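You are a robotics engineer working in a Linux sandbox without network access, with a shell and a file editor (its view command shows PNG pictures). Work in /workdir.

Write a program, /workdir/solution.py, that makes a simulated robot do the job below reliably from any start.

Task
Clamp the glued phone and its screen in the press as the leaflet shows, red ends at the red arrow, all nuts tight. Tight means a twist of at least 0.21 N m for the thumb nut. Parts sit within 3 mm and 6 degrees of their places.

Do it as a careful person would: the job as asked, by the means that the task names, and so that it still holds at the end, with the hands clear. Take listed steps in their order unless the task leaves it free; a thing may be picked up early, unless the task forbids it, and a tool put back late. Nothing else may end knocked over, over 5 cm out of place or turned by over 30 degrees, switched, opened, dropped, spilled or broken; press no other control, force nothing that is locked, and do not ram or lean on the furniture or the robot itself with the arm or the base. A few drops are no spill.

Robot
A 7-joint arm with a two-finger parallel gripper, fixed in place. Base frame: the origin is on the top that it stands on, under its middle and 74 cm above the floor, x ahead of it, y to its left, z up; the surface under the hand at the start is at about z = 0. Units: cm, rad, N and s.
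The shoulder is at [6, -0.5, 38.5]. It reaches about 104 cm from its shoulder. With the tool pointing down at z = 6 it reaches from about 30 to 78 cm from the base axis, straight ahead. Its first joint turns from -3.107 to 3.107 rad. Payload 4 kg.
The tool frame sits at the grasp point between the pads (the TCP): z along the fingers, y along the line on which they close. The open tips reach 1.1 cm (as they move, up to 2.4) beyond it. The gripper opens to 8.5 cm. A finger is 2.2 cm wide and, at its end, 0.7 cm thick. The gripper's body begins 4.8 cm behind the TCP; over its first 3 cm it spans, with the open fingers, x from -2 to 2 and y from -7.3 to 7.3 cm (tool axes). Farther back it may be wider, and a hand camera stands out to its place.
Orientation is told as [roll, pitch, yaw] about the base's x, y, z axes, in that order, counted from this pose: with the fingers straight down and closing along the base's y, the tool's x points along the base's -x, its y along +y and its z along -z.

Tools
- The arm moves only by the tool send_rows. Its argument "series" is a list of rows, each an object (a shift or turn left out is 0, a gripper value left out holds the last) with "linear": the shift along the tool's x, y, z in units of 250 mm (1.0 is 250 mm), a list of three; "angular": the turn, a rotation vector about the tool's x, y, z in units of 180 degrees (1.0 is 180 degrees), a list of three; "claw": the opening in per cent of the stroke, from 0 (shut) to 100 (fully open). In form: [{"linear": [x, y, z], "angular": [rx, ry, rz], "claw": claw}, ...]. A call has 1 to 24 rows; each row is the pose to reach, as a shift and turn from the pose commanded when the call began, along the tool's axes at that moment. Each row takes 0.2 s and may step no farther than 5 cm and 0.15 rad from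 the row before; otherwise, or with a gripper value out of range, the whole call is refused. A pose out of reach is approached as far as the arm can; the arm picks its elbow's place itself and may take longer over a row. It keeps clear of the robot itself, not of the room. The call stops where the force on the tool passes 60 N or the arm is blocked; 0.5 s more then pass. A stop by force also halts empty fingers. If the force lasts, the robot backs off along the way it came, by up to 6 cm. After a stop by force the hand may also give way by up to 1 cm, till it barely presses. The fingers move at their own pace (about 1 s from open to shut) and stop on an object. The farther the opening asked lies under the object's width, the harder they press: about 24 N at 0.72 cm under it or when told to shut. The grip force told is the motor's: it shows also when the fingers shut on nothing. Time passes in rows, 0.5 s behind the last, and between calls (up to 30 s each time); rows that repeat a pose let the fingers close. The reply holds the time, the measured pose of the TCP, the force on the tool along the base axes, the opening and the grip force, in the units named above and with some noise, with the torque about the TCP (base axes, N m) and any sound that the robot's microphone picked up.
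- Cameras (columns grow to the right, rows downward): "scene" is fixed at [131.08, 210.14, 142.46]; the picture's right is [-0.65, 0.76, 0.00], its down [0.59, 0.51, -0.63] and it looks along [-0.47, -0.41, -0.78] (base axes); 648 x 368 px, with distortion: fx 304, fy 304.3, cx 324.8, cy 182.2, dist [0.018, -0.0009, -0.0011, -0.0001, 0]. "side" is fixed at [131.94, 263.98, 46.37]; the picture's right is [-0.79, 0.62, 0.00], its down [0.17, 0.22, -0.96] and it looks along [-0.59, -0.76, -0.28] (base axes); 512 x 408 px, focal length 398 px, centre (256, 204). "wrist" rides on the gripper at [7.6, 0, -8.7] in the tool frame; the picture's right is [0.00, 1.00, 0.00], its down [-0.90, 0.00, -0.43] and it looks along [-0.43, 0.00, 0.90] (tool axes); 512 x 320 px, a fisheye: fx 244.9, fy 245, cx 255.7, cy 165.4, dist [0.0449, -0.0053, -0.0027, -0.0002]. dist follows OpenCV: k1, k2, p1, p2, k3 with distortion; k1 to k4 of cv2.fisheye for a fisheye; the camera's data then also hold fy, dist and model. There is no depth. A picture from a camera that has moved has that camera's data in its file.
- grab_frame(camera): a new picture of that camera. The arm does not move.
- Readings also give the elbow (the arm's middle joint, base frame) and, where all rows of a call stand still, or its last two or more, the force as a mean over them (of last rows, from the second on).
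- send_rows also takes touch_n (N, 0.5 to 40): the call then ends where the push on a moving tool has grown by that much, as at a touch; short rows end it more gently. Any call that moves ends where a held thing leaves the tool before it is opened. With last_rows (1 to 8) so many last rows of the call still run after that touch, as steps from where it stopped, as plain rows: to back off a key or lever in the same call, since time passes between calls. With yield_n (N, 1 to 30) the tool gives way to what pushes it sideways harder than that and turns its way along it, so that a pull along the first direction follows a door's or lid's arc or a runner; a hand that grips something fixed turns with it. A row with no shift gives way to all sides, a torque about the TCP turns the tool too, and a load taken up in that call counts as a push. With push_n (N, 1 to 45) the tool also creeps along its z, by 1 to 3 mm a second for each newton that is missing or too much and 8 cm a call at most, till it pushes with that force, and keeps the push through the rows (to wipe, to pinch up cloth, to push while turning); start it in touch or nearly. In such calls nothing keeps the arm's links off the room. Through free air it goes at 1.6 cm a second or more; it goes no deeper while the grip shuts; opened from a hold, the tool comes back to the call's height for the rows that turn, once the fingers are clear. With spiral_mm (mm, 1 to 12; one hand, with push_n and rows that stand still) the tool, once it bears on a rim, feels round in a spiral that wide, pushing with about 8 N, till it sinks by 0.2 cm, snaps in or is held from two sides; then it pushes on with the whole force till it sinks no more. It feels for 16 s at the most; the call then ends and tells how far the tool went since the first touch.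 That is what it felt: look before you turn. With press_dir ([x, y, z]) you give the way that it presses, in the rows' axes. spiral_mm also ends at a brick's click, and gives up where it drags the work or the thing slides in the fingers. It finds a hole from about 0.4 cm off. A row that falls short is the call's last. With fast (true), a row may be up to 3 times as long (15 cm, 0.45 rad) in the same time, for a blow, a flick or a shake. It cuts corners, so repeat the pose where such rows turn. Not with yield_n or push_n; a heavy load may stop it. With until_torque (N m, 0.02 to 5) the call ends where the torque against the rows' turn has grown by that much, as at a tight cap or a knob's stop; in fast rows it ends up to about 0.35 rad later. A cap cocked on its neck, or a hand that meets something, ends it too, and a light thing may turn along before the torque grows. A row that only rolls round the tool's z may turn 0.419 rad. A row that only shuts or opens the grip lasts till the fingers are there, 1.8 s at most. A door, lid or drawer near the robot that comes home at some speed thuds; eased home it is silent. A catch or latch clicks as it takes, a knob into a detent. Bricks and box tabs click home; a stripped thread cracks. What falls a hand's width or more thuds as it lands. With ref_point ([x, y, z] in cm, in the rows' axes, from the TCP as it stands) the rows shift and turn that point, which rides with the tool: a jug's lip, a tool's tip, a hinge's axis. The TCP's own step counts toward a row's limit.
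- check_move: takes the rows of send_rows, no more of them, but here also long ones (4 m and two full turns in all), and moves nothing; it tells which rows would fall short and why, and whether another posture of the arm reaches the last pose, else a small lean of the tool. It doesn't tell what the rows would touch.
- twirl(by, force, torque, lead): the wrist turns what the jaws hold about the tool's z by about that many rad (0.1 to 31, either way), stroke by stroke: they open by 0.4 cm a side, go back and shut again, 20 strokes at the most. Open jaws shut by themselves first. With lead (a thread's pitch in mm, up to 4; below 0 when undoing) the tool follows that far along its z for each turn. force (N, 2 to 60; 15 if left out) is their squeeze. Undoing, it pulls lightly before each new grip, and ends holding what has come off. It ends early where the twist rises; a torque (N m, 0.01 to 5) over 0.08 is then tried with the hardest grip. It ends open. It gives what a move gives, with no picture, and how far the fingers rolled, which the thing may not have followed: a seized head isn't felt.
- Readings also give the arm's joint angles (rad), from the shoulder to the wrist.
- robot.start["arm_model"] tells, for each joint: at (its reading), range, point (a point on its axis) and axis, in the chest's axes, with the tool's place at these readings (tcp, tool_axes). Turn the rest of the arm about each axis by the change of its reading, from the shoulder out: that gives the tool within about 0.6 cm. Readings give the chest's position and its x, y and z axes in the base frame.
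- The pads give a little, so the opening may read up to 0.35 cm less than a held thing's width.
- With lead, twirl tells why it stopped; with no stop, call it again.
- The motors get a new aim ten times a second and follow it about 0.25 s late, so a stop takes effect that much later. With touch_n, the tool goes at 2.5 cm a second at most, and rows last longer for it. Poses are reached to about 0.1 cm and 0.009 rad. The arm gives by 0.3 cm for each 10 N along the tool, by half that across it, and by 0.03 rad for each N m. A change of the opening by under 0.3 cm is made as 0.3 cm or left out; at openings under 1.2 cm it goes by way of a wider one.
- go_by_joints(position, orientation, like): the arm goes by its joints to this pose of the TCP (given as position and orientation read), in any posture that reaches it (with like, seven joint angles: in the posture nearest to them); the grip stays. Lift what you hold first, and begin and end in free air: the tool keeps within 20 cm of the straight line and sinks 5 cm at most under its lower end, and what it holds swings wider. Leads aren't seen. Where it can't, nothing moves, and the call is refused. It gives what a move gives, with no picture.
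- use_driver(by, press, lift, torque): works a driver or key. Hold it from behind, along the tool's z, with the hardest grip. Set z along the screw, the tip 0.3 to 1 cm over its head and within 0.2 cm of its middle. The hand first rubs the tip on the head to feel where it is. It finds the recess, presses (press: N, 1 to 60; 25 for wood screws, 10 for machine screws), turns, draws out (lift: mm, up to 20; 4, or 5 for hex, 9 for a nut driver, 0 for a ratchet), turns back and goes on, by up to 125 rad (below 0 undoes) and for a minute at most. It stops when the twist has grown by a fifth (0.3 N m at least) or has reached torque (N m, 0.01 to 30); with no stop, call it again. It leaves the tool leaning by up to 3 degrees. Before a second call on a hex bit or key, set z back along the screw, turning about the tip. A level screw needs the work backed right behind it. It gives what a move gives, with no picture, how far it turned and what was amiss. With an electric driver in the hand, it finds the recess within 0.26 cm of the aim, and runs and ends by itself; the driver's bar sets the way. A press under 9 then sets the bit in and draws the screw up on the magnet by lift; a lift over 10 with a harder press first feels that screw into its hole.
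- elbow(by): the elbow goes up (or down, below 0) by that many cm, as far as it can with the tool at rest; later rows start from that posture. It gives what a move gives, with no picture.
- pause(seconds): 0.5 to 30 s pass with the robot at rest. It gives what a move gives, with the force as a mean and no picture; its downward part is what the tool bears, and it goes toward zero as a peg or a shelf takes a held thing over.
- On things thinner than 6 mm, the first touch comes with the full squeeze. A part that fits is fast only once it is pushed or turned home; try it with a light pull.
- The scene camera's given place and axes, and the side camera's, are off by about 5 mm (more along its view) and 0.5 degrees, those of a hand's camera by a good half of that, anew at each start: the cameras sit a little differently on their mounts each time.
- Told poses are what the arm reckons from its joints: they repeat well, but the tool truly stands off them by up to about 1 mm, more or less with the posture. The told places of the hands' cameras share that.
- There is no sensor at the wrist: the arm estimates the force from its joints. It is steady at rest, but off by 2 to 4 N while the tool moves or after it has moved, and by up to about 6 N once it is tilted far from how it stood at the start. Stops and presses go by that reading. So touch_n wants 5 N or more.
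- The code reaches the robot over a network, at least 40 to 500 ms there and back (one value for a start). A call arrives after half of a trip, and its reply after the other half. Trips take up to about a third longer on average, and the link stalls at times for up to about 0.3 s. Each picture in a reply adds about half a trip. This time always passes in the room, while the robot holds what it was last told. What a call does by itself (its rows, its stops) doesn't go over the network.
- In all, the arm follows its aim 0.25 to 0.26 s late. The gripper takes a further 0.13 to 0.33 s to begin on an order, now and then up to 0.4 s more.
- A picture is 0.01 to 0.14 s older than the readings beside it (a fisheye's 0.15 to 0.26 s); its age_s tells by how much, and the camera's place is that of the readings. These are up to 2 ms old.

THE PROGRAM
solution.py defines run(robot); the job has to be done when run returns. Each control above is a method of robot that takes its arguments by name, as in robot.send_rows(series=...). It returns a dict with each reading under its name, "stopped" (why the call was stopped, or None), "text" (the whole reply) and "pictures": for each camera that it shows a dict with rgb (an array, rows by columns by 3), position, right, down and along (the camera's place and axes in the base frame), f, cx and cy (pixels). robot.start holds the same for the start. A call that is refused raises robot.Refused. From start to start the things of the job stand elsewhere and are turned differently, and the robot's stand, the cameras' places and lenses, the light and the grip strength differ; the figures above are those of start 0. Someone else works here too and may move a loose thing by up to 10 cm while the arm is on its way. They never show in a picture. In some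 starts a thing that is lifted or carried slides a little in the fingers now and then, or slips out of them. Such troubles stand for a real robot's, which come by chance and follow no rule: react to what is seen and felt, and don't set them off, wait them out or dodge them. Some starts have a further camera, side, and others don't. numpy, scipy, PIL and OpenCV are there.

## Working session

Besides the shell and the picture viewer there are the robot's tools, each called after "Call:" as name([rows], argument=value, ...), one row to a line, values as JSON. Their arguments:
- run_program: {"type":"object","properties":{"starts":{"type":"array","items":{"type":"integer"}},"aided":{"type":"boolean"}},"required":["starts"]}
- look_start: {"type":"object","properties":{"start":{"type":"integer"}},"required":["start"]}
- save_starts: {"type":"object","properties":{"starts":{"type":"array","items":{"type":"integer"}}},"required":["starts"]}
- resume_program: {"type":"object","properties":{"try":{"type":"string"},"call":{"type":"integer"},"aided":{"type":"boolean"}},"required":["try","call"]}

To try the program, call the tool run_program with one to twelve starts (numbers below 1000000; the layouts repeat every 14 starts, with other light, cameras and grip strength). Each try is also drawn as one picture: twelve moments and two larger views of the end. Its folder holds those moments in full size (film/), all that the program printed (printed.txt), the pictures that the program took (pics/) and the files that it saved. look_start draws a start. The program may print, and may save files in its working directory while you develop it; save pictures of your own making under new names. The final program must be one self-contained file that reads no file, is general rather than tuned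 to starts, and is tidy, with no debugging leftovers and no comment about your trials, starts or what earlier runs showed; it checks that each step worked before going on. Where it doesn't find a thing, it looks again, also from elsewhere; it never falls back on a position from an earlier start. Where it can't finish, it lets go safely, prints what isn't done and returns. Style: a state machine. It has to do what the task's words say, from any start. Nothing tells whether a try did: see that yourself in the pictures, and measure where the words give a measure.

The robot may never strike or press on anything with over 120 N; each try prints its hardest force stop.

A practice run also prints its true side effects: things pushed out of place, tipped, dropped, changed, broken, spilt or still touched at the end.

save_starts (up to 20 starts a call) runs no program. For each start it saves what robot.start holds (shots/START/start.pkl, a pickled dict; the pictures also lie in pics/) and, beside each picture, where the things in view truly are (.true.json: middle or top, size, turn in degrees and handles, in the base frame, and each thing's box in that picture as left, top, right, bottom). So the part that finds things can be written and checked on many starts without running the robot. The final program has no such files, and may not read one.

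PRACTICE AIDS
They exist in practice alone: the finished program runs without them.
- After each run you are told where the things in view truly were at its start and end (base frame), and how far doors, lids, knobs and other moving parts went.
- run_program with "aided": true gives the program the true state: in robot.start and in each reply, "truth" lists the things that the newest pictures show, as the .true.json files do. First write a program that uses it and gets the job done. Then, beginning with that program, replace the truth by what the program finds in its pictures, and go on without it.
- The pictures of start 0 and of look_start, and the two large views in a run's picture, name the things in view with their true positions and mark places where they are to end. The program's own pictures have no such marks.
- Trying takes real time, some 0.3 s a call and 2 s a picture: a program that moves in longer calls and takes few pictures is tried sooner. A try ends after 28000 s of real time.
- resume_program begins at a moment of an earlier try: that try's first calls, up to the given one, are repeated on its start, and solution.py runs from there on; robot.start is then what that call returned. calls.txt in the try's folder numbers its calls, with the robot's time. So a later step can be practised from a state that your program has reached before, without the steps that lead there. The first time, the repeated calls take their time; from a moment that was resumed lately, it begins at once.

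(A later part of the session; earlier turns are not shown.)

```bash
cd /workdir; sed -n 1,290p dev/src/80_job.py
```

```text
# ---------------------------------------------------------------------------- the job

THREAD_PITCH = 1.25  # mm
SNUG, TIGHT = 0.15, 0.4  # N m; tight is over the 0.21 asked for by more than the arm's own friction
NUT_ON, NUT_DOWN = 7.5, 6.75  # heights of a nut's underside: where the thread begins, and on the bush
LEAST_ROUNDS, MOST_ROUNDS = 3, 8  # of tightening: each nut that is tightened eases its neighbours
PATIENCE, MOST_STATES = 80, 700  # so many states may pass without a step being done, and in all


@dataclass
class Step:
    """A part goes to a seat in the base's frame; from the entry height on, pegs, posts or a hole guide it."""
    kind: Kind
    seat: np.ndarray
    entry: float

    def is_done_by(self, part):
        return part.kind is self.kind and norm((part.pose - self.seat)[:3, 3]) < 1.4


@dataclass
class Turning:
    """A nut, posed in the base's frame, is to be turned until it takes the torque."""
    nut: Thing
    torque: float
    stalls: int = 0  # so many times in a row it has not come down
    misses: int = 0  # so many times in a row it was not to be seen


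def leaflet_steps():
    layers = ((PAD, 1.4), (PHONE, 2.4), (SCREEN, 3.1), (PAD, 3.35))
    return ([Step(PEG, shift([x, y, 0.4]), BASE_TOP) for x, y in HOLES]
            + [Step(kind, shift(Z * height), 4.2) for kind, height in layers]
            + [Step(PLATE, shift(Z * 4.35), POST_TOP)]
            + [Step(BUSH, shift([x, y, 5.35]), POST_TOP) for x, y in POSTS]
            + [Step(NUT, shift([x, y, NUT_ON]), POST_TOP) for x, y in POSTS])


class Job:
    """The state machine. Each state is a method that returns the next one, or None at the end."""

    def __init__(self, robot):
        self.arm = Arm(robot)
        self.bench = Bench(self.arm)
        self.planner = Planner(self.arm, self.bench)
        self.leaflet = leaflet_steps()
        self.views = []  # the pictures of the survey
        self.part = None  # the loose part that is being fetched
        self.move = Move()  # where the hand works, or is to work next
        self.exit = None  # where the hand has to go back to before it may travel
        self.doubts = []  # places that have to be looked at before the work goes on
        self.turnings = []  # the nuts to be turned next, each with its torque
        self.rounds = 0  # of tightening
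        self.holding = 0  # so many nuts in a row have stood the twist without giving
        self.unchecked = False  # whether the parts in the press have to be checked before the next one goes in
        self.clearing = False  # whether the press is being opened again
        self.may_reopen = True
        self.home = None  # where the press stood when the plate went on
        self.effort = self.setbacks = 0  # since the last step was done

    def run(self):
        state = self.survey
        for count in itertools.count():
            self.effort += 1
            try:
                state = state() if self.effort < PATIENCE and count < MOST_STATES else self.give_up()
            except (Trouble, self.arm.robot.Refused) as trouble:
                state = self.after_setback(trouble)
            if not state:
                return

    def after_setback(self, trouble):
        print(f'Setback: {trouble}.')
        self.setbacks += 1
        if isinstance(trouble, Dropped):
            self.bench.held = None
            self.doubts.append(self.arm.pose[:3, 3])
        elif self.move:
            self.doubts.append(self.move.tool[:3, 3])
            if not isinstance(trouble, Moved):
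                self.planner.failed.append(self.move.tool)
        if self.doubts and self.bench.seated and not self.bench.in_press(PLATE) and not isinstance(trouble, Moved):
            self.unchecked |= self.bench.base.solids[0].distance(self.doubts[-1] * (1, 1, 0)) < 12
        return self.recover

    @property
    def steps(self):
        """The steps that are still to be done."""
        return [step for step in self.leaflet if not any(map(step.is_done_by, self.bench.seated))]

    @property
    def step(self):
        return self.steps[0]

    @property
    def is_tight(self):
        return self.rounds >= LEAST_ROUNDS and self.holding >= len(POSTS) and not self.turnings

    def seat_of(self, part):
        """The seat that the part is to go to now; None if it is not its turn."""
        return self.step.seat if self.steps and part.kind is self.step.kind and not self.unchecked else None

    def is_seated(self, part, step):
        """Whether the part lies in the seat of the step; a nut may be anywhere on the thread."""
        seat = self.bench.base.pose @ step.seat
        depths = (0, 0.6) if part.kind is NUT else (0,)
        return part.kind is step.kind and any(part.lies_at(shift(-depth * Z) @ seat) for depth in depths)

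    def enter_in_press(self, step):
        self.bench.seated.append(Thing(step.kind, step.seat))
        if step.kind is PLATE:
            self.home = self.bench.base.middle
        if step.kind is NUT:
            self.turnings.append(Turning(self.bench.seated[-1], SNUG))

    def step_done(self):
        self.effort, self.setbacks, self.planner.failed = 0, 0, []
        return self.choose

    def approach(self):
        """Travels to where the way to the planned work begins."""
        self.arm.travel(self.move.joints, self.bench.airspace())
        self.exit = self.arm.pose[:3, 3]

    def back_out(self):
        if self.exit is not None:
            self.arm.glide(shift(self.exit - self.arm.pose[:3, 3]) @ self.arm.pose, 1.0)
        self.exit = None

    def advance(self, target):
        if self.arm.glide(target, 0.5, touch_n=10):
            raise Trouble('the hand met something on its way')

    def sight(self, views):
        """Measures the part that the hand is going for; returns whether it still lies as the plan has it."""
        part, planned = self.part, copy.copy(self.part)
        if not (self.bench.follow(part, views[-1:]) and self.bench.follow(part, views)):
            raise Moved(f'the {part.kind.name} is not where it was')
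        return norm(part.middle - planned.middle) < 1.2 and norm(rotation_of(invert(planned.pose) @ part.pose)) < 0.3

    def sees_hold(self, view):
        """Whether the picture shows how the part sits in the fingers."""
        kind = self.bench.held.kind
        if self.arm.opening < kind.width - 0.6:
            raise Dropped(f'the {kind.name} has left the fingers')
        return self.bench.follow_held(view)

    def let_go(self):
        kind, self.bench.held = self.bench.held.kind, None
        self.arm.grip(kind.width + RELEASE_BY)
        self.back_out()

    # ---- finding things

    def survey(self):
        """Looks the table over from high up, for the room and the large things."""
        arm, bench = self.arm, self.bench
        arm.glide(shift(Z * max(0, 38 - arm.pose[2, 3])) @ arm.pose)
        self.views = bench.look_over(bench.look_around(), 11)
        bench.calibrate(self.views)
        bench.take_stock(FIXTURES, self.views, bench.table)
        return self.calibrate

    def calibrate(self):
        """Measures the base and the camera from close by, and then finds the parts in all the pictures."""
        bench = self.bench
        close = [bench.look_at(bench.base.middle, distance, yaw_of(bench.base.pose) + side * math.pi / 2)
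                 for side, distance in enumerate((30, 20, 22, 20))]
        bench.calibrate(close)
        bench.take_stock(FIXTURES + PARTS, self.views + close, bench.table)
        self.views = []
        return self.search if any(bench.missing(kind) for kind in PARTS) else self.choose

    def search(self):
        """Looks the whole table over again, from other places, for what is missing."""
        bench = self.bench
        self.effort += 10
        views = bench.look_over([], 8)
        if not bench.follow_press(views):
            bench.find_press(views)
        bench.take_stock(FIXTURES, views, bench.table)
        bench.take_stock(PARTS, views, bench.table, fallen=True)
        is_lost = self.effort > 20 and (bench.missing(BUSH) or bench.missing(NUT))
        return self.reopen if is_lost and self.may_reopen and bench.in_press(PLATE) and not bench.in_press(NUT) else self.choose

    def reopen(self):
        """Has the bushes and the plate taken off again: a part that is nowhere else may have rolled under the plate."""
        for part in self.bench.in_press(BUSH) + self.bench.in_press(PLATE):
            self.bench.unseat(part)
        self.unchecked, self.clearing, self.may_reopen = True, True, False
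        return self.step_done()

    def recover(self):
        """Backs away from where something went wrong. What the hand still holds is tried again or, in turn, set aside."""
        if self.views or not self.bench.every(BASE):
            self.bench.things, self.effort = [], self.effort + 10
            return self.survey
        move, self.move = self.move, Move()
        try:
            if move and self.exit is not None and not self.bench.held:
                self.arm.grip(move.opening)
            self.back_out()
        finally:
            self.exit = None
        if self.bench.held:
            return self.carry if self.setbacks % 2 else self.park
        return self.choose if self.doubts else self.search

    def examine(self):
        """Looks closely at a place in doubt, from three sides. If that is the press, with nothing on top, its parts are checked."""
        bench, place, self.move = self.bench, self.doubts.pop() * (1, 1, 0), Move()
        bearing = math.atan2(*(place - self.arm.kinematics.shoulder)[1::-1])
        views = [bench.look_at(place, distance, bearing + side) for distance, side in ((26, -1.2), (36, 0), (26, 1.2))]
        area = Solid(shift(place), (22, 22, 20))
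        bench.review(views, area)
        if self.unchecked and norm(place - bench.base.middle) < 7 and not bench.strays():
            self.unchecked = self.clearing = False
            bench.check_seats(views)
            bench.take_stock(PARTS, views, area, fallen=True)
        return self.choose

    # ---- fetching a part

    def choose(self):
        """Decides what is to be done next. What has strayed into the press comes before the next step."""
        bench = self.bench
        if self.doubts:
            return self.examine
        if self.turnings:
            return self.reach_nut
        if not self.steps:
            return self.finish if self.is_tight else self.tighten
        for part, step in itertools.product(bench.every(self.step.kind), self.steps):
            if self.is_seated(part, step) and not self.clearing:
                bench.things.remove(part)
                self.enter_in_press(step)
                return self.step_done()
        if bench.strays():
            return self.fetch(bench.strays()[:1])
        if self.unchecked:
            self.doubts.append(bench.base.middle)
            return self.examine
        if not bench.every(self.step.kind) or (self.step.kind is NUT and bench.missing(NUT)):
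            return self.search
        self.move = self.planner.sliding(self.home) if self.step.kind is NUT else Move()
        if self.move:
            return self.slide_press
        return self.fetch(sorted(bench.every(self.step.kind), key=lambda part: abs(self.arm.radius(part.middle) - HANDY)))

    def fetch(self, parts):
        """Plans to take the first of the parts that lies well for it or, failing that, to draw one to a better place."""
        planner = self.planner
        for self.part in parts:
            self.move = planner.picking(self.part, self.seat_of(self.part))
            if self.move.cost < TOWING_COST and sum(norm(tool[:3, 3] - self.part.middle) < 8 for tool in planner.failed) < 2:
                return self.take
        for self.part in parts:
            self.move = planner.towing(self.part) if self.part.kind in FLATS else planner.nudging(self.part)
            if self.move:
                return self.drag
        self.move = planner.picking(self.part, self.seat_of(self.part))
        if self.move:
            return self.take
        self.doubts.append(self.part.middle)
        self.effort += 15
        raise Trouble(f'there is no way to take the {self.part.kind.name}')

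    def drag(self):
        """Draws a part that cannot be taken where it lies to a better place."""
        arm, part, move = self.arm, self.part, self.move
        touch = invert(part.pose) @ move.tool
        arm.grip(move.opening)
        self.approach()
        if not self.sight([self.bench.look()]):
            self.back_out()
            return self.choose
        self.advance(shift(0.1 * move.way) @ part.pose @ touch)
        if move.presses:
            arm.glide(shift(-0.6 * Z) @ part.pose @ touch, 0.15, touch_n=5)
            arm.press(7)
            arm.stroke(shift(move.pull) @ arm.pose, 0.4, **arm.pressing(7))
        else:
            self.advance(part.pose @ touch)
            arm.grip(min(move.opening, part.kind.width - 0.3))
            self.advance(shift(move.pull + 0.1 * Z) @ arm.pose)
            arm.grip(move.opening)
        arm.glide(shift(Z) @ arm.pose)
        self.exit = self.exit + move.pull
        self.back_out()
        self.doubts.append(part.middle + move.pull)
```

```bash
cd /workdir; sed -n 290,540p dev/src/80_job.py; cat dev/trace.py
```

```text
        self.doubts.append(part.middle + move.pull)
        self.planner.failed = []
        return self.choose

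    def take(self):
        """Closes in on the part, measuring it twice on the way, grips it and lifts it."""
        arm, bench, part, move = self.arm, self.bench, self.part, self.move
        grasp = invert(part.pose) @ move.tool
        arm.grip(move.opening)
        self.approach()
        views = []
        for share in (0.4, 0.15):
            views.append(bench.look())
            if not self.sight(views):
                self.back_out()
                return self.choose
            self.advance(shift(share * move.way) @ part.pose @ grasp)
        target = part.pose @ grasp
        arm.glide(target, 0.3, touch_n=8)
        if not arm.is_at(target, 0.35):
            raise Trouble('the fingers met something')
        arm.grip(part.kind.width - 1.0)
        if abs(arm.opening - part.kind.width + 0.1) > 0.35:
            raise Trouble(f'the fingers missed the {part.kind.name}')
        bench.things.remove(part)
        bench.held = Thing(part.kind, invert(grasp))
        self.back_out()
        return self.carry

    def carry(self):
        """Brings the part over its seat, if this grip allows that."""
        held = self.bench.held
        if not self.sees_hold(self.bench.look()) or self.seat_of(held) is None:
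            return self.park
        self.move = self.planner.seating(held, self.step.seat)
        if self.move.cost > PARKING_COST:
            return self.park
        self.approach()
        return self.seat

    def park(self):
        """Sets the part down on the table, to be taken anew from there."""
        arm, bench, held = self.arm, self.bench, self.bench.held
        self.move = self.planner.parking(held, self.seat_of(held))
        if not self.move:
            self.effort += 15
            raise Trouble(f'there is no place to set the {held.kind.name} down')
        goal = self.move.tool @ held.pose
        self.approach()
        self.sees_hold(bench.look())
        self.advance(shift(Z) @ goal @ invert(held.pose))
        arm.glide(shift(-0.1 * Z) @ goal @ invert(held.pose), 0.15, touch_n=6)
        bench.things.append(Thing(held.kind, arm.pose @ held.pose).on_table())
        self.let_go()
        return self.choose

    # ---- putting it in the press

    def seat(self):
        """Lowers the part to its seat, measuring it and the base twice on the way."""
        arm, bench, step, held = self.arm, self.bench, self.step, self.bench.held
        goal, planned = invert(bench.base.pose) @ self.move.tool @ held.pose, held.middle

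        def tool_at(height):
            return shift(Z * height) @ bench.base.pose @ goal @ invert(held.pose)

        def is_down():
            return arm.pose[2, 3] - tool_at(0)[2, 3] < (0.5 if step.kind in FLATS else 0.3)

        entry = step.entry - step.seat[2, 3]
        for clearance in (1.0, 0.5):
            view = bench.look()
            if not self.sees_hold(view):
                raise Trouble(f'the {step.kind.name} does not show clearly in the fingers')
            if norm(held.middle - planned) > 0.4:
                self.back_out()
                return self.carry
            if not bench.follow_press([view]):
                raise Trouble('the base is not where it was')
            self.advance(tool_at(entry + clearance))
        arm.glide(tool_at(0.05 if step.kind in FLATS else -0.2), 0.15, touch_n=6 if step.kind.is_round else 10)
        if step.kind.is_round:
            arm.press(6)
            if not is_down():
                arm.feel_for_hole()
        self.sees_hold(bench.look())
        if not is_down():
            raise Trouble(f'the {step.kind.name} does not go down to its seat')
        if step.kind is NUT:
            bench.held = None
            self.enter_in_press(step)
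            return self.screw
        self.let_go()
        return self.confirm

    def confirm(self):
        """Checks that the part has stayed in its seat. Before a pad or the plate hides more, the whole press is to be checked."""
        bench, view = self.bench, self.bench.look()
        bench.follow_press([view])
        part = Thing(self.step.kind, bench.base.pose @ self.step.seat)
        bench.things.append(part)
        if not (bench.follow(part, [view]) and self.is_seated(part, self.step)):
            raise Trouble(f'the {part.kind.name} does not show in its seat')
        self.unchecked = self.steps[1].kind in (PAD, PLATE)
        return self.choose

    # ---- the nuts

    def slide_press(self):
        """Slides the press a little, by the plate's knob, because the hand has no room to turn a nut where it stands."""
        arm, bench, move = self.arm, self.bench, self.move
        grasp = invert(bench.base.pose) @ move.tool
        arm.grip(move.opening)
        self.approach()
        if not bench.follow_press([bench.look()]):
            raise Trouble('the base is not where it was')
        self.advance(bench.base.pose @ grasp)
        arm.grip(PLATE.width - 1.0)
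        start = arm.pose
        try:
            arm.haul(move.pull)
            arm.grip(move.opening)
        finally:
            went = (arm.pose - start)[:3, 3] * (1, 1, 0)
            bench.base.pose, self.exit = shift(went) @ bench.base.pose, self.exit + went
        self.back_out()
        self.doubts.append(bench.base.middle)
        return self.choose

    def sees_nut(self, nut, view):
        """Measures how far down its post the nut is; returns whether the picture shows it there."""
        base, place = self.bench.base, nut.pose[:3, 3] * (1, 1, 0)
        fits = [fit(NUT.outlines[:1], base.pose @ shift(place + height * Z), [view], (0.05, 0.05, 0.4, 0, 0, 0), reach=0.5)
                for height in (nut.pose[2, 3], NUT_ON, NUT_DOWN)]
        pose, support = max(fits, key=lambda pair: pair[1])
        if support > 0.5:
            nut.pose = shift(place + (invert(base.pose) @ pose)[2, 3] * Z)
        return support > 0.5

    def check_nut(self, turning):
        """Looks at the nut that is being turned. A fresh one that stays out of sight has to be found and put on again."""
        bench, view = self.bench, self.bench.look()
        bench.follow_press([view])
        turning.misses = 0 if self.sees_nut(turning.nut, view) else turning.misses + 1
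        if turning.misses > 2 and turning.torque == SNUG:
            bench.seated.remove(self.turnings.pop(0).nut)
        if turning.misses:
            raise Trouble('the nut does not show on its post')

    def round_nut(self, nut):
        """The tool's pose with the fingers round the nut: leaning as planned, and rolled as it is now."""
        upright = self.move.tool @ about(Z, yaw_of(invert(self.move.tool) @ self.arm.pose))
        tips = apply(upright, [tip_reach(NUT.width) * Z])[0]
        return shift((self.bench.base.pose @ nut.pose)[:3, 3] + NUT.tip_height * Z - tips) @ upright

    def reach_nut(self):
        """Brings the open fingers round the nut that is to be turned."""
        turning = self.turnings[0]
        self.move = self.planner.turning(Thing(NUT, self.bench.base.pose @ turning.nut.pose))
        if not self.move:
            self.effort += 15
            raise Trouble('a nut is out of reach')
        self.arm.grip(self.move.opening)
        self.approach()
        self.check_nut(turning)
        self.advance(self.round_nut(turning.nut))
        return self.unscrew if turning.stalls > 2 else self.screw

    def screw(self):
        """Runs the nut down to its bush, or gives it one more turn at the most: the plate would tilt under a single nut.

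        A nut that is down and gives no more either takes the torque or lets the hardest grip slip, which is as much.
        """
        turning = self.turnings[0]
        nut, height = turning.nut, turning.nut.pose[2, 3]
        turns = np.clip(10 * (height - NUT_DOWN) / THREAD_PITCH, 1, 2)
        firm, rolled = self.arm.twirl(2 * math.pi * turns, turning.torque, THREAD_PITCH)
        self.check_nut(turning)
        gives = rolled > math.pi and nut.pose[2, 3] < height - 0.07
        if gives or turning.torque == SNUG:
            self.holding = 0
        if nut.pose[2, 3] < NUT_DOWN + (0.15 if gives and not firm else 0.35):
            self.holding += not gives and turning.torque == TIGHT
            self.turnings.pop(0)
            self.back_out()
            return self.step_done()
        turning.stalls = 0 if gives else turning.stalls + 1
        if self.arm.joints[5] < 0.45:  # turning straightens the wrist, and a straight wrist makes the arm swing about
            self.back_out()
            return self.reach_nut
        self.arm.glide(self.round_nut(nut), 0.3)
        return self.unscrew if turning.stalls > 2 else self.screw

    def unscrew(self):
        """Turns a nut that does not go on back by a turn and presses it on anew, so that it may find its thread."""
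        arm, turning = self.arm, self.turnings[0]
        turning.stalls = 0
        self.effort += 5
        arm.twirl(-2 * math.pi, TIGHT, -THREAD_PITCH)
        arm.grip(NUT.width - 1.0)
        arm.press(6)
        arm.grip(self.move.opening)
        self.check_nut(turning)
        arm.glide(self.round_nut(turning.nut), 0.3)
        return self.screw

    def tighten(self):
        """Has the nuts tightened crosswise. That goes on, round after round, until none of them gives any more."""
        self.rounds += 1
        if self.rounds > MOST_ROUNDS:
            return self.give_up
        self.turnings = [Turning(nut, TIGHT) for nut in self.bench.in_press(NUT)]
        return self.choose

    # ---- the end

    def finish(self):
        """Draws the hand well back and checks, from as many sides as it takes, that all the nuts are down."""
        bench, self.move = self.bench, Move()
        unseen = bench.in_press(NUT)
        for bearing in self.arm.random.uniform(0, math.pi) + np.array([0, 2, 1, 3]) * math.pi / 2:
            view = bench.look_at(bench.base.middle, 30, bearing)
            if bench.follow_press([view]):
                unseen = [nut for nut in unseen if not (self.sees_nut(nut, view) and nut.pose[2, 3] < NUT_DOWN + 0.4)]
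            if not unseen:
                print('Done: the press is assembled and all four nuts are tight.')
                return None
        self.effort += 20
        raise Trouble('not all the nuts show down on their posts')

    def give_up(self):
        """Lets go safely, draws the hand back and says what is left to do."""
        arm, bench = self.arm, self.bench
        with contextlib.suppress(Trouble, arm.robot.Refused):
            self.recover()
            if bench.held:
                self.park()
        with contextlib.suppress(Trouble, arm.robot.Refused):
            if bench.held:
                self.exit = arm.pose[:3, 3]
                arm.glide(shift(-arm.pose[2, 3] * Z) @ arm.pose, 0.3, touch_n=6)
                self.let_go()
        left = [f'putting in a {step.kind.name}' for step in self.steps]
        left += ['tightening the nuts'] * (not self.is_tight)
        print('Not done:', ', '.join(left + ['the final check']) + '.')


def run(robot):
    Job(robot).run()
import pickle, time, traceback
_log = open('log.txt', 'w'); _views = []; _job = [None]; _state = ['']; _t0 = time.time()
def _P(*a): print(*a, file=_log, flush=True)
_said = []
def print(*a, **k):
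    import builtins
    if 'file' in k or len(_said) < 8 or not str(a[0]).startswith('Setback'): builtins.print(*([str(a[0])[:60]] if str(a[0]).startswith('Setback') else a), **k)
    if 'file' not in k: _said.append(a)
def _f(v, n=2): return np.round(np.asarray(v, float), n).tolist()
_NAMES = {'base': 'press base', 'peg': 'stop peg', 'pad': 'silicone pad', 'phone': 'glued phone', 'screen': 'new screen', 'plate': 'clear press plate', 'bush': 'spring bush', 'nut': 'thumb nut'}
_truth = [None]; _H = dict(base=8.2, peg=3.8, pad=1, phone=.7, screen=.3, plate=3.8, bush=1.4, nut=1.5)
def _vs_truth(kind, pose):
    ts = [t for t in _truth[0] or [] if t['name'] == _NAMES.get(kind.name)]
    if not ts: return ''
    c = apply(pose, [[0, 0, _H[kind.name] / 2]])[0]; t = min(ts, key=lambda t: norm(c - t['centre']))
    return f"err {_f(c - t['centre'])} yaw {0 if kind.is_round else (math.degrees(yaw_of(pose)) - t['yaw'] + 90) % 180 - 90:.1f} tilt {math.degrees(tilt_of(pose)):.1f}/{t['tilt']}"
class _Robot:
    def __init__(s, r): s._r = r; s.start = r.start; s.Refused = r.Refused; s.n = 0
    def __getattr__(s, name):
        def call(**k):
            s.n += 1
            try: r = getattr(s._r, name)(**k)
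            except s._r.Refused as e: _P(f'  #{s.n}', name, 'REFUSED', e, _f(_job[0].arm.joints), '->', _f(k.get('like', [])), _f(k.get('position', []), 1)); raise
            if name == 'grab_frame': _truth[0] = r.get('truth'); s.picture = r['pictures'][k['camera']]
            elif name != 'pause':
                opts = {a: b for a, b in k.items() if a not in ('series', 'position', 'orientation', 'like', 'press_dir')}
                if 'series' in k and 'claw' in k['series'][0]: opts['claw'] = round(k['series'][0]['claw'])
                if name != 'go_by_joints' or r.get('stopped') or _VERBOSE:
                    _P(f'  #{s.n}', name, opts or '', 't', round(r.get('time_s', 0)), _f(r.get('position', [])), 'F', _f(r.get('contact_force', []), 0), 'g', r.get('grasp_force'), 'op', r.get('opening'), r.get('stopped') or '', *([r.get('fingers rolled'), r.get('strokes'), _f(r['ft_torque']), _f(r['orientation'], 3), _f(r['joint angles'], 2)] if name == 'twirl' else []))
                for key in r:
                    if key not in _keys and not key.startswith('stopped'): _keys.add(key); _P('   KEY', key, str(r[key])[:80])
                    if ('sound' in key or 'hear' in key or 'micro' in key) and r[key]: _P('   SOUND', r[key])
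                if 'short' in r.get('text', ''): _P('   TEXT', r['text'][:400].replace('\n', ' | '))
            return r
        return call
_VERBOSE = False; _keys = {'truth', 'text', 'pictures'}
_fit = fit
def fit(outlines, pose, views, slack, *a, **k):
    p, s = _fit(outlines, pose, views, slack, *a, **k)
    if _state[0] not in ('survey', 'calibrate', 'search', 'examine') or 'camera_slack' in k and s > 0.5:
        kind = next(x for x in FIXTURES + PARTS if x.outlines[0].tint is outlines[0].tint and x.outlines[0].points.shape == outlines[0].points.shape and np.allclose(x.outlines[0].points[:, ::2], outlines[0].points[:, ::2]))
        _P(f'  fit {kind.name} v{len(_views) - 1}x{len(views)} s={s:.2f} d={_f(p[:3, 3] - pose[:3, 3])} r={_f(np.degrees(rotation_of(p @ invert(pose))), 1)} z={p[2, 3]:.2f}', _vs_truth(kind, p), *([_f(views[0].camera.correction[:3, 3]), _f(np.degrees(rotation_of(views[0].camera.correction)))] if 'camera_slack' in k else []))
    return p, s
_look = Bench.look
def _look2(self):
    v = _look(self); j = _job[0]
    _views.append(dict(picture=self.arm.robot.picture, tool=v.tool, opening=v.opening, joints=self.arm.joints, truth=_truth[0], state=_state[0], call=self.arm.robot.n, correction=self.camera.correction, gain=self.camera.gain,
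                       things=[(t.kind.name, t.pose) for t in self.things], seated=[(t.kind.name, t.pose) for t in self.seated], held=self.held and (self.held.kind.name, self.held.pose), part=j.part and (j.part.kind.name, j.part.pose)))
    return v
Bench.look = _look2
def _wrap(name):
    f = getattr(Job, name)
    def g(self, *a):
        _state[0] = name; _P(f'{name.upper()} #{self.arm.robot.n} {self.steps[0].kind.name if self.steps else ""} left {len(self.steps)} ({time.time() - _t0:.0f}s)', *a)
        before = list(self.bench.things); r = f(self, *a)
        if name in ('choose', 'carry', 'park', 'reach_nut') and self.move and getattr(r, '__name__', '') not in ('choose', 'examine', 'tighten', 'reach_nut', 'search'): _P(f'  move cost {self.move.cost:.1f} at {_f(self.move.tool[:3, 3], 1)} lean {math.degrees(tilt_of(self.move.tool)):.0f} q {_f(self.move.joints, 1)}', '' if self.move.pull is None else f'pull {_f(self.move.pull, 1)}')
        if name in ('examine', 'search'): _P('  things', [(t.kind.name, _f(t.middle, 1), round(math.degrees(tilt_of(t.pose))), _vs_truth(t.kind, t.pose)) for t in self.bench.things if t not in before])
        if name in ('calibrate', 'examine', 'search'): _P('  missing', {k.name: self.bench.missing(k) for k in FIXTURES + PARTS if self.bench.missing(k)}, 'walls', len(self.bench.walls), 'seated', len(self.bench.seated), 'unchecked' * bool(self.unchecked))
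        return r
    setattr(Job, name, g)
for _n in 'survey calibrate choose take carry park seat screw confirm after_setback search drag slide_press tighten reach_nut recover finish give_up unscrew examine reopen'.split():
    if hasattr(Job, _n): _wrap(_n)
def run(robot):
    r = _Robot(robot); j = _job[0] = Job(r)
    if '_prepare' in globals(): _prepare(j)
    try: j.run()
    except Exception: _P(traceback.format_exc()); print(traceback.format_exc()[-600:])
    finally: pickle.dump(dict(views=_views), open('views.pkl', 'wb'))
```

```bash
cd /workdir; cat dev/data.py; cat tmp/q6.py; cat tmp/q8.py; ls; ls tries 2>/dev/null | tail -30
```

```text
import sys,os,pickle,glob,numpy as np,cv2
sys.path.insert(0,'/workdir/dev')
from core import *
def load_survey(path):
    log=pickle.load(open(path,'rb')); cam=Camera(log[0]['picture'],log[0]['tool'])
    views=[View(cam,e['picture'],e['tool'],e['opening']) for e in log]; cam.balance(views[:4])
    truth=[]
    for e in log:
        tr=e.get('truth') or []
        for t in tr:
            if not any(o['name']==t['name'] and np.hypot(*(np.array(o['centre'][:2])-t['centre'][:2]))<1.0 for o in truth): truth.append(t)
    return cam,views,truth
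def sheet(ims,nc,path='/workdir/tmp/a.png'):
    ims=[np.clip(i,0,255).astype(np.uint8) for i in ims]; ims=[np.dstack([i]*3) if i.ndim==2 else i for i in ims]
    h=max(i.shape[0] for i in ims); w=max(i.shape[1] for i in ims)
    ims=[np.pad(i,((0,h-i.shape[0]),(0,w-i.shape[1]),(0,0))) for i in ims]
    while len(ims)%nc: ims.append(np.zeros_like(ims[0]))
    cv2.imwrite(path,np.vstack([np.hstack(ims[k:k+nc]) for k in range(0,len(ims),nc)])[...,::-1])
def load_close(folder,names,opening=8.5):
    views=[];cam=None;truth=[]
    for n in names:
        d=pickle.load(open(f'/workdir/runs/{folder}/{n}.pkl','rb')); p=d['pictures']['wrist']; op=opening
        if os.path.exists(f'/workdir/runs/{folder}/{n}_r.pkl'): op=pickle.load(open(f'/workdir/runs/{folder}/{n}_r.pkl','rb'))['opening']
        if cam is None:
            st=pickle.load(open(f'/workdir/shots/{folder.split("start")[1]}/start.pkl','rb')); T=shift(st['position'])@turn(Rotation.from_euler('xyz',st['orientation']).as_rotvec())@UPRIGHT_TOOL
            cam=Camera(st['pictures']['wrist'],T)
        v=View(cam,p,told_place(p)@invert(cam.mount),op); v.truth=d.get('truth'); views.append(v)
    cam.balance(views)
    return cam,views
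def draw(view,items,zoom=1,centre=None,half=None):
    im=np.clip(view.colours*160,0,255).astype(np.uint8); o=np.zeros(2)
    if centre is not None:
        p=view.pixels(np.array(centre,float)); h=int(245/norm(centre-view.eye[:3,3])*half); o=np.round(p)-h
        im=cv2.warpAffine(im,np.float32([[1,0,-o[0]],[0,1,-o[1]]]),(2*h,2*h)); zoom=zoom/(2*h)
    im=cv2.resize(im,None,fx=zoom,fy=zoom,interpolation=cv2.INTER_CUBIC)
    for outlines,pose in items:
        for ol in outlines:
            for q in view.pixels(ol.moved(pose).trace(view.eye[:3,3])[0]): cv2.circle(im,tuple(((q-o+.5)*zoom*4-2).astype(int).tolist()),3,(255,0,255),-1,cv2.LINE_AA,2)
    return im
def true_pose(t):
    return level(*t['centre'][:2],t['centre'][2]-t['size'][2]/2,math.radians(t['yaw']))
def rectify(view,pose,hx,hy,z,res):
    ax,ay=np.arange(-hx,hx,res)+res/2,np.arange(-hy,hy,res)+res/2
    return np.ascontiguousarray(sample(view.colours,view.pixels(apply(pose,grid(ax,ay,[z])))).reshape(len(ax),-1,3).transpose(1,0,2)[::-1]*160)
KINDS={k.name:k for k in FIXTURES+PARTS}
def load_run(name):
    d=pickle.load(open(sorted(glob.glob(f'/workdir/runs/{name}*/views.pkl'),key=len)[0],'rb')); L=d['views']; cam=Camera(L[0]['picture'],L[0]['tool']); cam.correction=L[-1]['correction']; cam.gain=L[-1]['gain']; views=[]
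    for e in L:
        v=View(cam,e['picture'],e['tool'],e['opening']); v.e=e; v.things=[Thing(KINDS[k],p) for k,p in e['things']]; v.seated=[Thing(KINDS[k],p) for k,p in e['seated']]
        v.held=e['held'] and Thing(KINDS[e['held'][0]],e['held'][1]); v.part=e['part'] and Thing(KINDS[e['part'][0]],e['part'][1]); v.state=e['state']; v.truth=e['truth']; views.append(v)
    return cam,views
def show(v,size=384,half=None):
    if v.held: t=Thing(v.held.kind,v.tool@v.held.pose)
    elif v.state=='take' or not v.seated and v.part: t=v.part
    else: t=[t for t in v.things if t.kind is BASE][0]
    items=[(t.kind.outlines,t.pose)]+[(BASE.outlines,b.pose) for b in v.things if b.kind is BASE and b is not t]
    return draw(v,items,size,t.middle,half or norm(t.kind.body[0].extent)+2)
NAMES = {'base': 'press base', 'peg': 'stop peg', 'pad': 'silicone pad', 'phone': 'glued phone', 'screen': 'new screen', 'plate': 'clear press plate', 'bush': 'spring bush', 'nut': 'thumb nut'}
HT = dict(base=8.2, peg=3.8, pad=1, phone=.7, screen=.25, plate=3.8, bush=1.4, nut=1.5)
def f(v,n=2): return np.round(np.asarray(v,float),n).tolist()
def vs_truth(v,kind,pose):
    ts=[t for t in v.truth or [] if t['name']==NAMES.get(kind.name)]
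    if not ts: return f'tilt {math.degrees(tilt_of(pose)):.1f} z {pose[2,3]:.2f}'
    c=apply(pose,[[0,0,HT[kind.name]/2]])[0]; t=min(ts,key=lambda t:norm(c-t['centre']))
    return f"err {f(c-t['centre'])} yaw {0 if kind.is_round else (math.degrees(yaw_of(pose))-t['yaw']+90)%180-90:.1f} tilt {math.degrees(tilt_of(pose)):.1f}/{t['tilt']} z {pose[2,3]:.2f}"
def bench_at(cam,v):
    b=Bench.__new__(Bench); b.camera=cam; b.things=[Thing(t.kind,t.pose) for t in v.things]; b.seated=v.seated; b.held=v.held and Thing(v.held.kind,v.held.pose); b.walls=[]; b.table=Solid.span((-40,110),(-80,90),(0,0)); return b
from data import *
cam,V=load_run('024_start57'); ims=[]
for i in (178,179,183,184):
    v=V[i]; ims.append(draw(v,[(NUT.outlines,v.part.pose)],380,v.part.middle,3.5))
for i in (178,179,183,184):
    v=V[i]; ims.append(draw(v,[],380,v.part.middle,3.5))
sheet(ims,4)
from data import *
cam,V=load_run('024_start57')
pose=level(37.42,1.0,0,0)
for i in (183,184,189):
  v=V[i]; best=[]
  hole=[Outline.around(DARKER, disc(0.85, (1.5, 1.5)))]
  p,s=fit(hole,pose,[v],(1,1,0.001,0,0,0),reach=.5)
  for h in (0.9,1.0,1.1,1.2,1.3):
    for d in (1.6,1.7,1.8,1.9,2.0):
        o=[Outline.around(None, disc(2.98, (h,h))),Outline.around(None, disc(d, (1.5,1.5)))]+hole
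        q,s=fit(o,p,[v],(0.05,0.05,0.001,0,0,0),reach=.2); best.append((round(s,2),h,d))
  print(i,f(p[:3,3]),sorted(best)[::-1][:6])
ims=[]
for i in (180,181,182,184): 
    v=V[i]; ims.append(draw(v,[],380,np.array([37.42,1,.75]),3))
for i in (176,177,178,179):
    v=V[i]; ims.append(draw(v,[],380,np.array([44.3,13.2,7]) if i<178 else np.array([39.1,.2,.8]),3))
sheet(ims,4)
dev
lg
log.txt
pics
py
res
runs
shots
solution.py
start0
tmp
tw
```

```bash
cd /workdir; ./py tmp/q8.py; ./lg 024_start57 | grep -n -i -E "setback|nut" | sed -n 1,70p | cut -c1-170
```

```text
183 [37.33, 1.06, -0.0] [(0.76, 1.2, 1.6), (0.76, 1.1, 1.6), (0.76, 1.0, 1.7), (0.76, 1.0, 1.6), (0.76, 0.9, 1.7), (0.75, 1.1, 1.7)]
184 [37.35, 1.07, -0.0] [(0.65, 1.0, 1.8), (0.65, 1.0, 1.7), (0.65, 0.9, 1.8), (0.65, 0.9, 1.7), (0.64, 1.1, 1.8), (0.64, 1.0, 1.9)]
189 [37.31, 1.06, -0.0] [(0.64, 1.1, 1.8), (0.64, 1.0, 1.7), (0.63, 1.0, 1.8), (0.63, 0.9, 1.8), (0.63, 0.9, 1.7), (0.62, 0.9, 1.9)]
102:AFTER_SETBACK #127 peg left 17 (361s) the held thing left the tool
358:AFTER_SETBACK #364 phone left 12 (682s) stopped in row 11: the held thing left the tool
553:AFTER_SETBACK #549 bush left 8 (971s) the bush is not where it was
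694:CHOOSE #686 nut left 4 (1188s)
696:TAKE #686 nut left 4 (1192s)
698:  fit nut v160x1 s=0.85 d=[0.02,0.04,0] r=[0,0,0.1] z=-0.02 err [-18.49,-8.56,-0.07] yaw 0.0 tilt 0.0/0
699:  fit nut v160x1 s=0.85 d=[0,0,0] r=[0,0,0.1] z=-0.02 err [-18.49,-8.56,-0.07] yaw 0.0 tilt 0.0/0
701:  fit nut v161x1 s=0.89 d=[0.04,-0.04,0] r=[0,0,0.1] z=-0.02 err [0.05,-0.01,-0.07] yaw 0.0 tilt 0.0/0
702:  fit nut v161x2 s=0.87 d=[-0.01,0.01,0] r=[0,0,0.4] z=-0.02 err [0.04,0,-0.07] yaw 0.0 tilt 0.0/0
707:CARRY #699 nut left 4 (1207s)
708:  fit nut v162x1 s=0.72 d=[0.01,-0.07,0.02] r=[1.1,0.2,0] z=10.97 err [-18.61,-8.77,10.92] yaw 0.0 tilt 1.1/0
710:SEAT #703 nut left 4 (1217s)
711:  fit nut v163x1 s=1.00 d=[0,0,0] r=[0,0,0] z=9.81 
714:  fit nut v164x1 s=1.00 d=[-0.01,0.04,-0.02] r=[0.3,0.1,0] z=9.19 
719:  fit nut v165x1 s=1.00 d=[-0.01,0.06,-0.01] r=[-0.2,0,0] z=7.51 
720:SCREW #713 nut left 3 (1232s)
725:  fit nut v166x1 s=0.94 d=[-0.02,0.01,-0.18] r=[0,0,0] z=7.37 
726:  fit nut v166x1 s=0.94 d=[-0.02,0.01,-0.18] r=[0,0,0] z=7.37 
727:  fit nut v166x1 s=0.96 d=[-0.02,0.02,0.55] r=[0,0,0] z=7.35 
729:SCREW #717 nut left 3 (1349s)
732:  fit nut v167x1 s=1.00 d=[-0.02,0,-0.23] r=[0,0,0] z=7.11 
733:  fit nut v167x1 s=1.00 d=[-0.02,0,-0.43] r=[0,0,0] z=7.12 
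734:  fit nut v167x1 s=0.98 d=[-0.02,0.01,0.29] r=[0,0,0] z=7.10 
736:SCREW #721 nut left 3 (1454s)
739:  fit nut v168x1 s=1.00 d=[-0.01,0.01,-0.25] r=[0,0,0] z=6.87 
740:  fit nut v168x1 s=1.00 d=[0,0,-0.68] r=[0,0,0] z=6.89 
741:  fit nut v168x1 s=1.00 d=[-0.01,0.01,0.05] r=[0,0,0] z=6.87 
743:CHOOSE #725 nut left 3 (1559s)
745:TAKE #725 nut left 3 (1564s)
747:  fit nut v169x1 s=0.99 d=[0.07,-0.03,0] r=[0,0,0] z=-0.02 
748:  fit nut v169x1 s=0.99 d=[0,0,0] r=[0,0,0] z=-0.02 
750:  fit nut v170x1 s=0.93 d=[0.01,0,0] r=[0,0,0.1] z=-0.03 err [-9.65,0.43,-0.08] yaw 0.0 tilt 0.0/0
751:  fit nut v170x2 s=0.96 d=[0,0,0] r=[0,0,0.3] z=-0.03 err [-9.65,0.43,-0.08] yaw 0.0 tilt 0.0/0
756:CARRY #737 nut left 3 (1580s)
757:  fit nut v171x1 s=0.78 d=[0.02,-0.05,-0.03] r=[1.2,0.5,0] z=10.86 
759:SEAT #740 nut left 3 (1588s)
760:  fit nut v172x1 s=0.68 d=[0.01,0.01,0.03] r=[0,-0.4,0] z=9.81 
763:  fit nut v173x1 s=0.75 d=[0,0,-0.03] r=[-0.1,0.2,0] z=9.25 
768:  fit nut v174x1 s=0.66 d=[-0.06,-0.02,-0.04] r=[0.1,-0.6,0] z=7.42 
769:SCREW #750 nut left 2 (1604s)
772:  fit nut v175x1 s=0.66 d=[-0.01,0.02,-0.33] r=[0,0,0] z=7.21 err [0.09,-0.04,-0.04] yaw 0.0 tilt 0.0/0
773:  fit nut v175x1 s=0.66 d=[-0.01,0.02,-0.33] r=[0,0,0] z=7.21 err [0.09,-0.04,-0.04] yaw 0.0 tilt 0.0/0
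774:  fit nut v175x1 s=0.66 d=[0.01,0.02,0.4] r=[0,0,0] z=7.18 err [0.1,-0.03,-0.07] yaw 0.0 tilt 0.0/0
776:SCREW #754 nut left 2 (1703s)
779:  fit nut v176x1 s=0.73 d=[-0.01,0.02,-0.26] r=[0,0,0] z=6.97 err [0.08,-0.03,-0.08] yaw 0.0 tilt 0.0/0
780:  fit nut v176x1 s=0.75 d=[-0.01,0.02,-0.57] r=[0,0,0] z=6.98 err [0.08,-0.04,-0.07] yaw 0.0 tilt 0.0/0
781:  fit nut v176x1 s=0.73 d=[0,0.03,0.15] r=[0,0,0] z=6.96 err [0.09,-0.03,-0.09] yaw 0.0 tilt 0.0/0
783:SCREW #758 nut left 2 (1820s)
786:  fit nut v177x1 s=0.77 d=[0.01,0.01,-0.08] r=[0,0,0] z=6.89 err [0.01,-0.05,0.04] yaw 0.0 tilt 0.0/0
787:  fit nut v177x1 s=0.79 d=[0,0,-0.63] r=[0,0,0] z=6.91 err [0,-0.06,0.06] yaw 0.0 tilt 0.0/0
788:  fit nut v177x1 s=0.79 d=[0.01,0.01,0.1] r=[0,0,0] z=6.88 err [0.01,-0.05,0.03] yaw 0.0 tilt 0.0/0
790:CHOOSE #762 nut left 2 (1908s)
792:TAKE #762 nut left 2 (1911s)
794:  fit nut v178x1 s=1.00 d=[-0.01,0.12,0] r=[0,0,0.1] z=-0.01 err [-0.01,0.01,-0.06] yaw 0.0 tilt 0.0/0
795:  fit nut v178x1 s=1.00 d=[0,0,0] r=[0,0,0.1] z=-0.01 err [-0.01,0.01,-0.06] yaw 0.0 tilt 0.0/0
797:  fit nut v179x1 s=0.74 d=[0.01,0.01,0] r=[0,0,0.2] z=-0.01 err [0,0.02,-0.06] yaw 0.0 tilt 0.0/0
798:  fit nut v179x2 s=0.86 d=[-0.01,-0.01,-0.01] r=[0,0,1] z=-0.02 err [0,0.01,-0.07] yaw 0.0 tilt 0.0/0
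803:AFTER_SETBACK #776 nut left 2 (1924s) stopped in row 8: the held thing left the tool
804:RECOVER #776 nut left 2 (1924s)
807:CHOOSE #778 nut left 2 (1925s)
808:EXAMINE #778 nut left 2 (1925s)
809:  things [('nut',[37.4,1,0.7],0,'err [0.02,0,-0.07] yaw 0.0 tilt 0.0/180')]
811:CHOOSE #789 nut left 2 (1941s)
813:TAKE #789 nut left 2 (1943s)
815:  fit nut v183x1 s=0.76 d=[0.1,0.06,0] r=[0,0,0.1] z=-0.03 err [0.12,0.06,-0.08] yaw 0.0 tilt 0.0/180
816:  fit nut v183x1 s=0.76 d=[0,0,0] r=[0,0,0.1] z=-0.03 err [0.12,0.06,-0.08] yaw 0.0 tilt 0.0/180
818:  fit nut v184x1 s=0.41 d=[0.35,-0.01,0] r=[0,0,0.3] z=-0.03 err [0.47,0.05,-0.08] yaw 0.0 tilt 0.0/180
819:AFTER_SETBACK #796 nut left 2 (1952s) the nut is not where it was
820:RECOVER #796 nut left 2 (1952s)
823:CHOOSE #798 nut left 2 (1954s)
```

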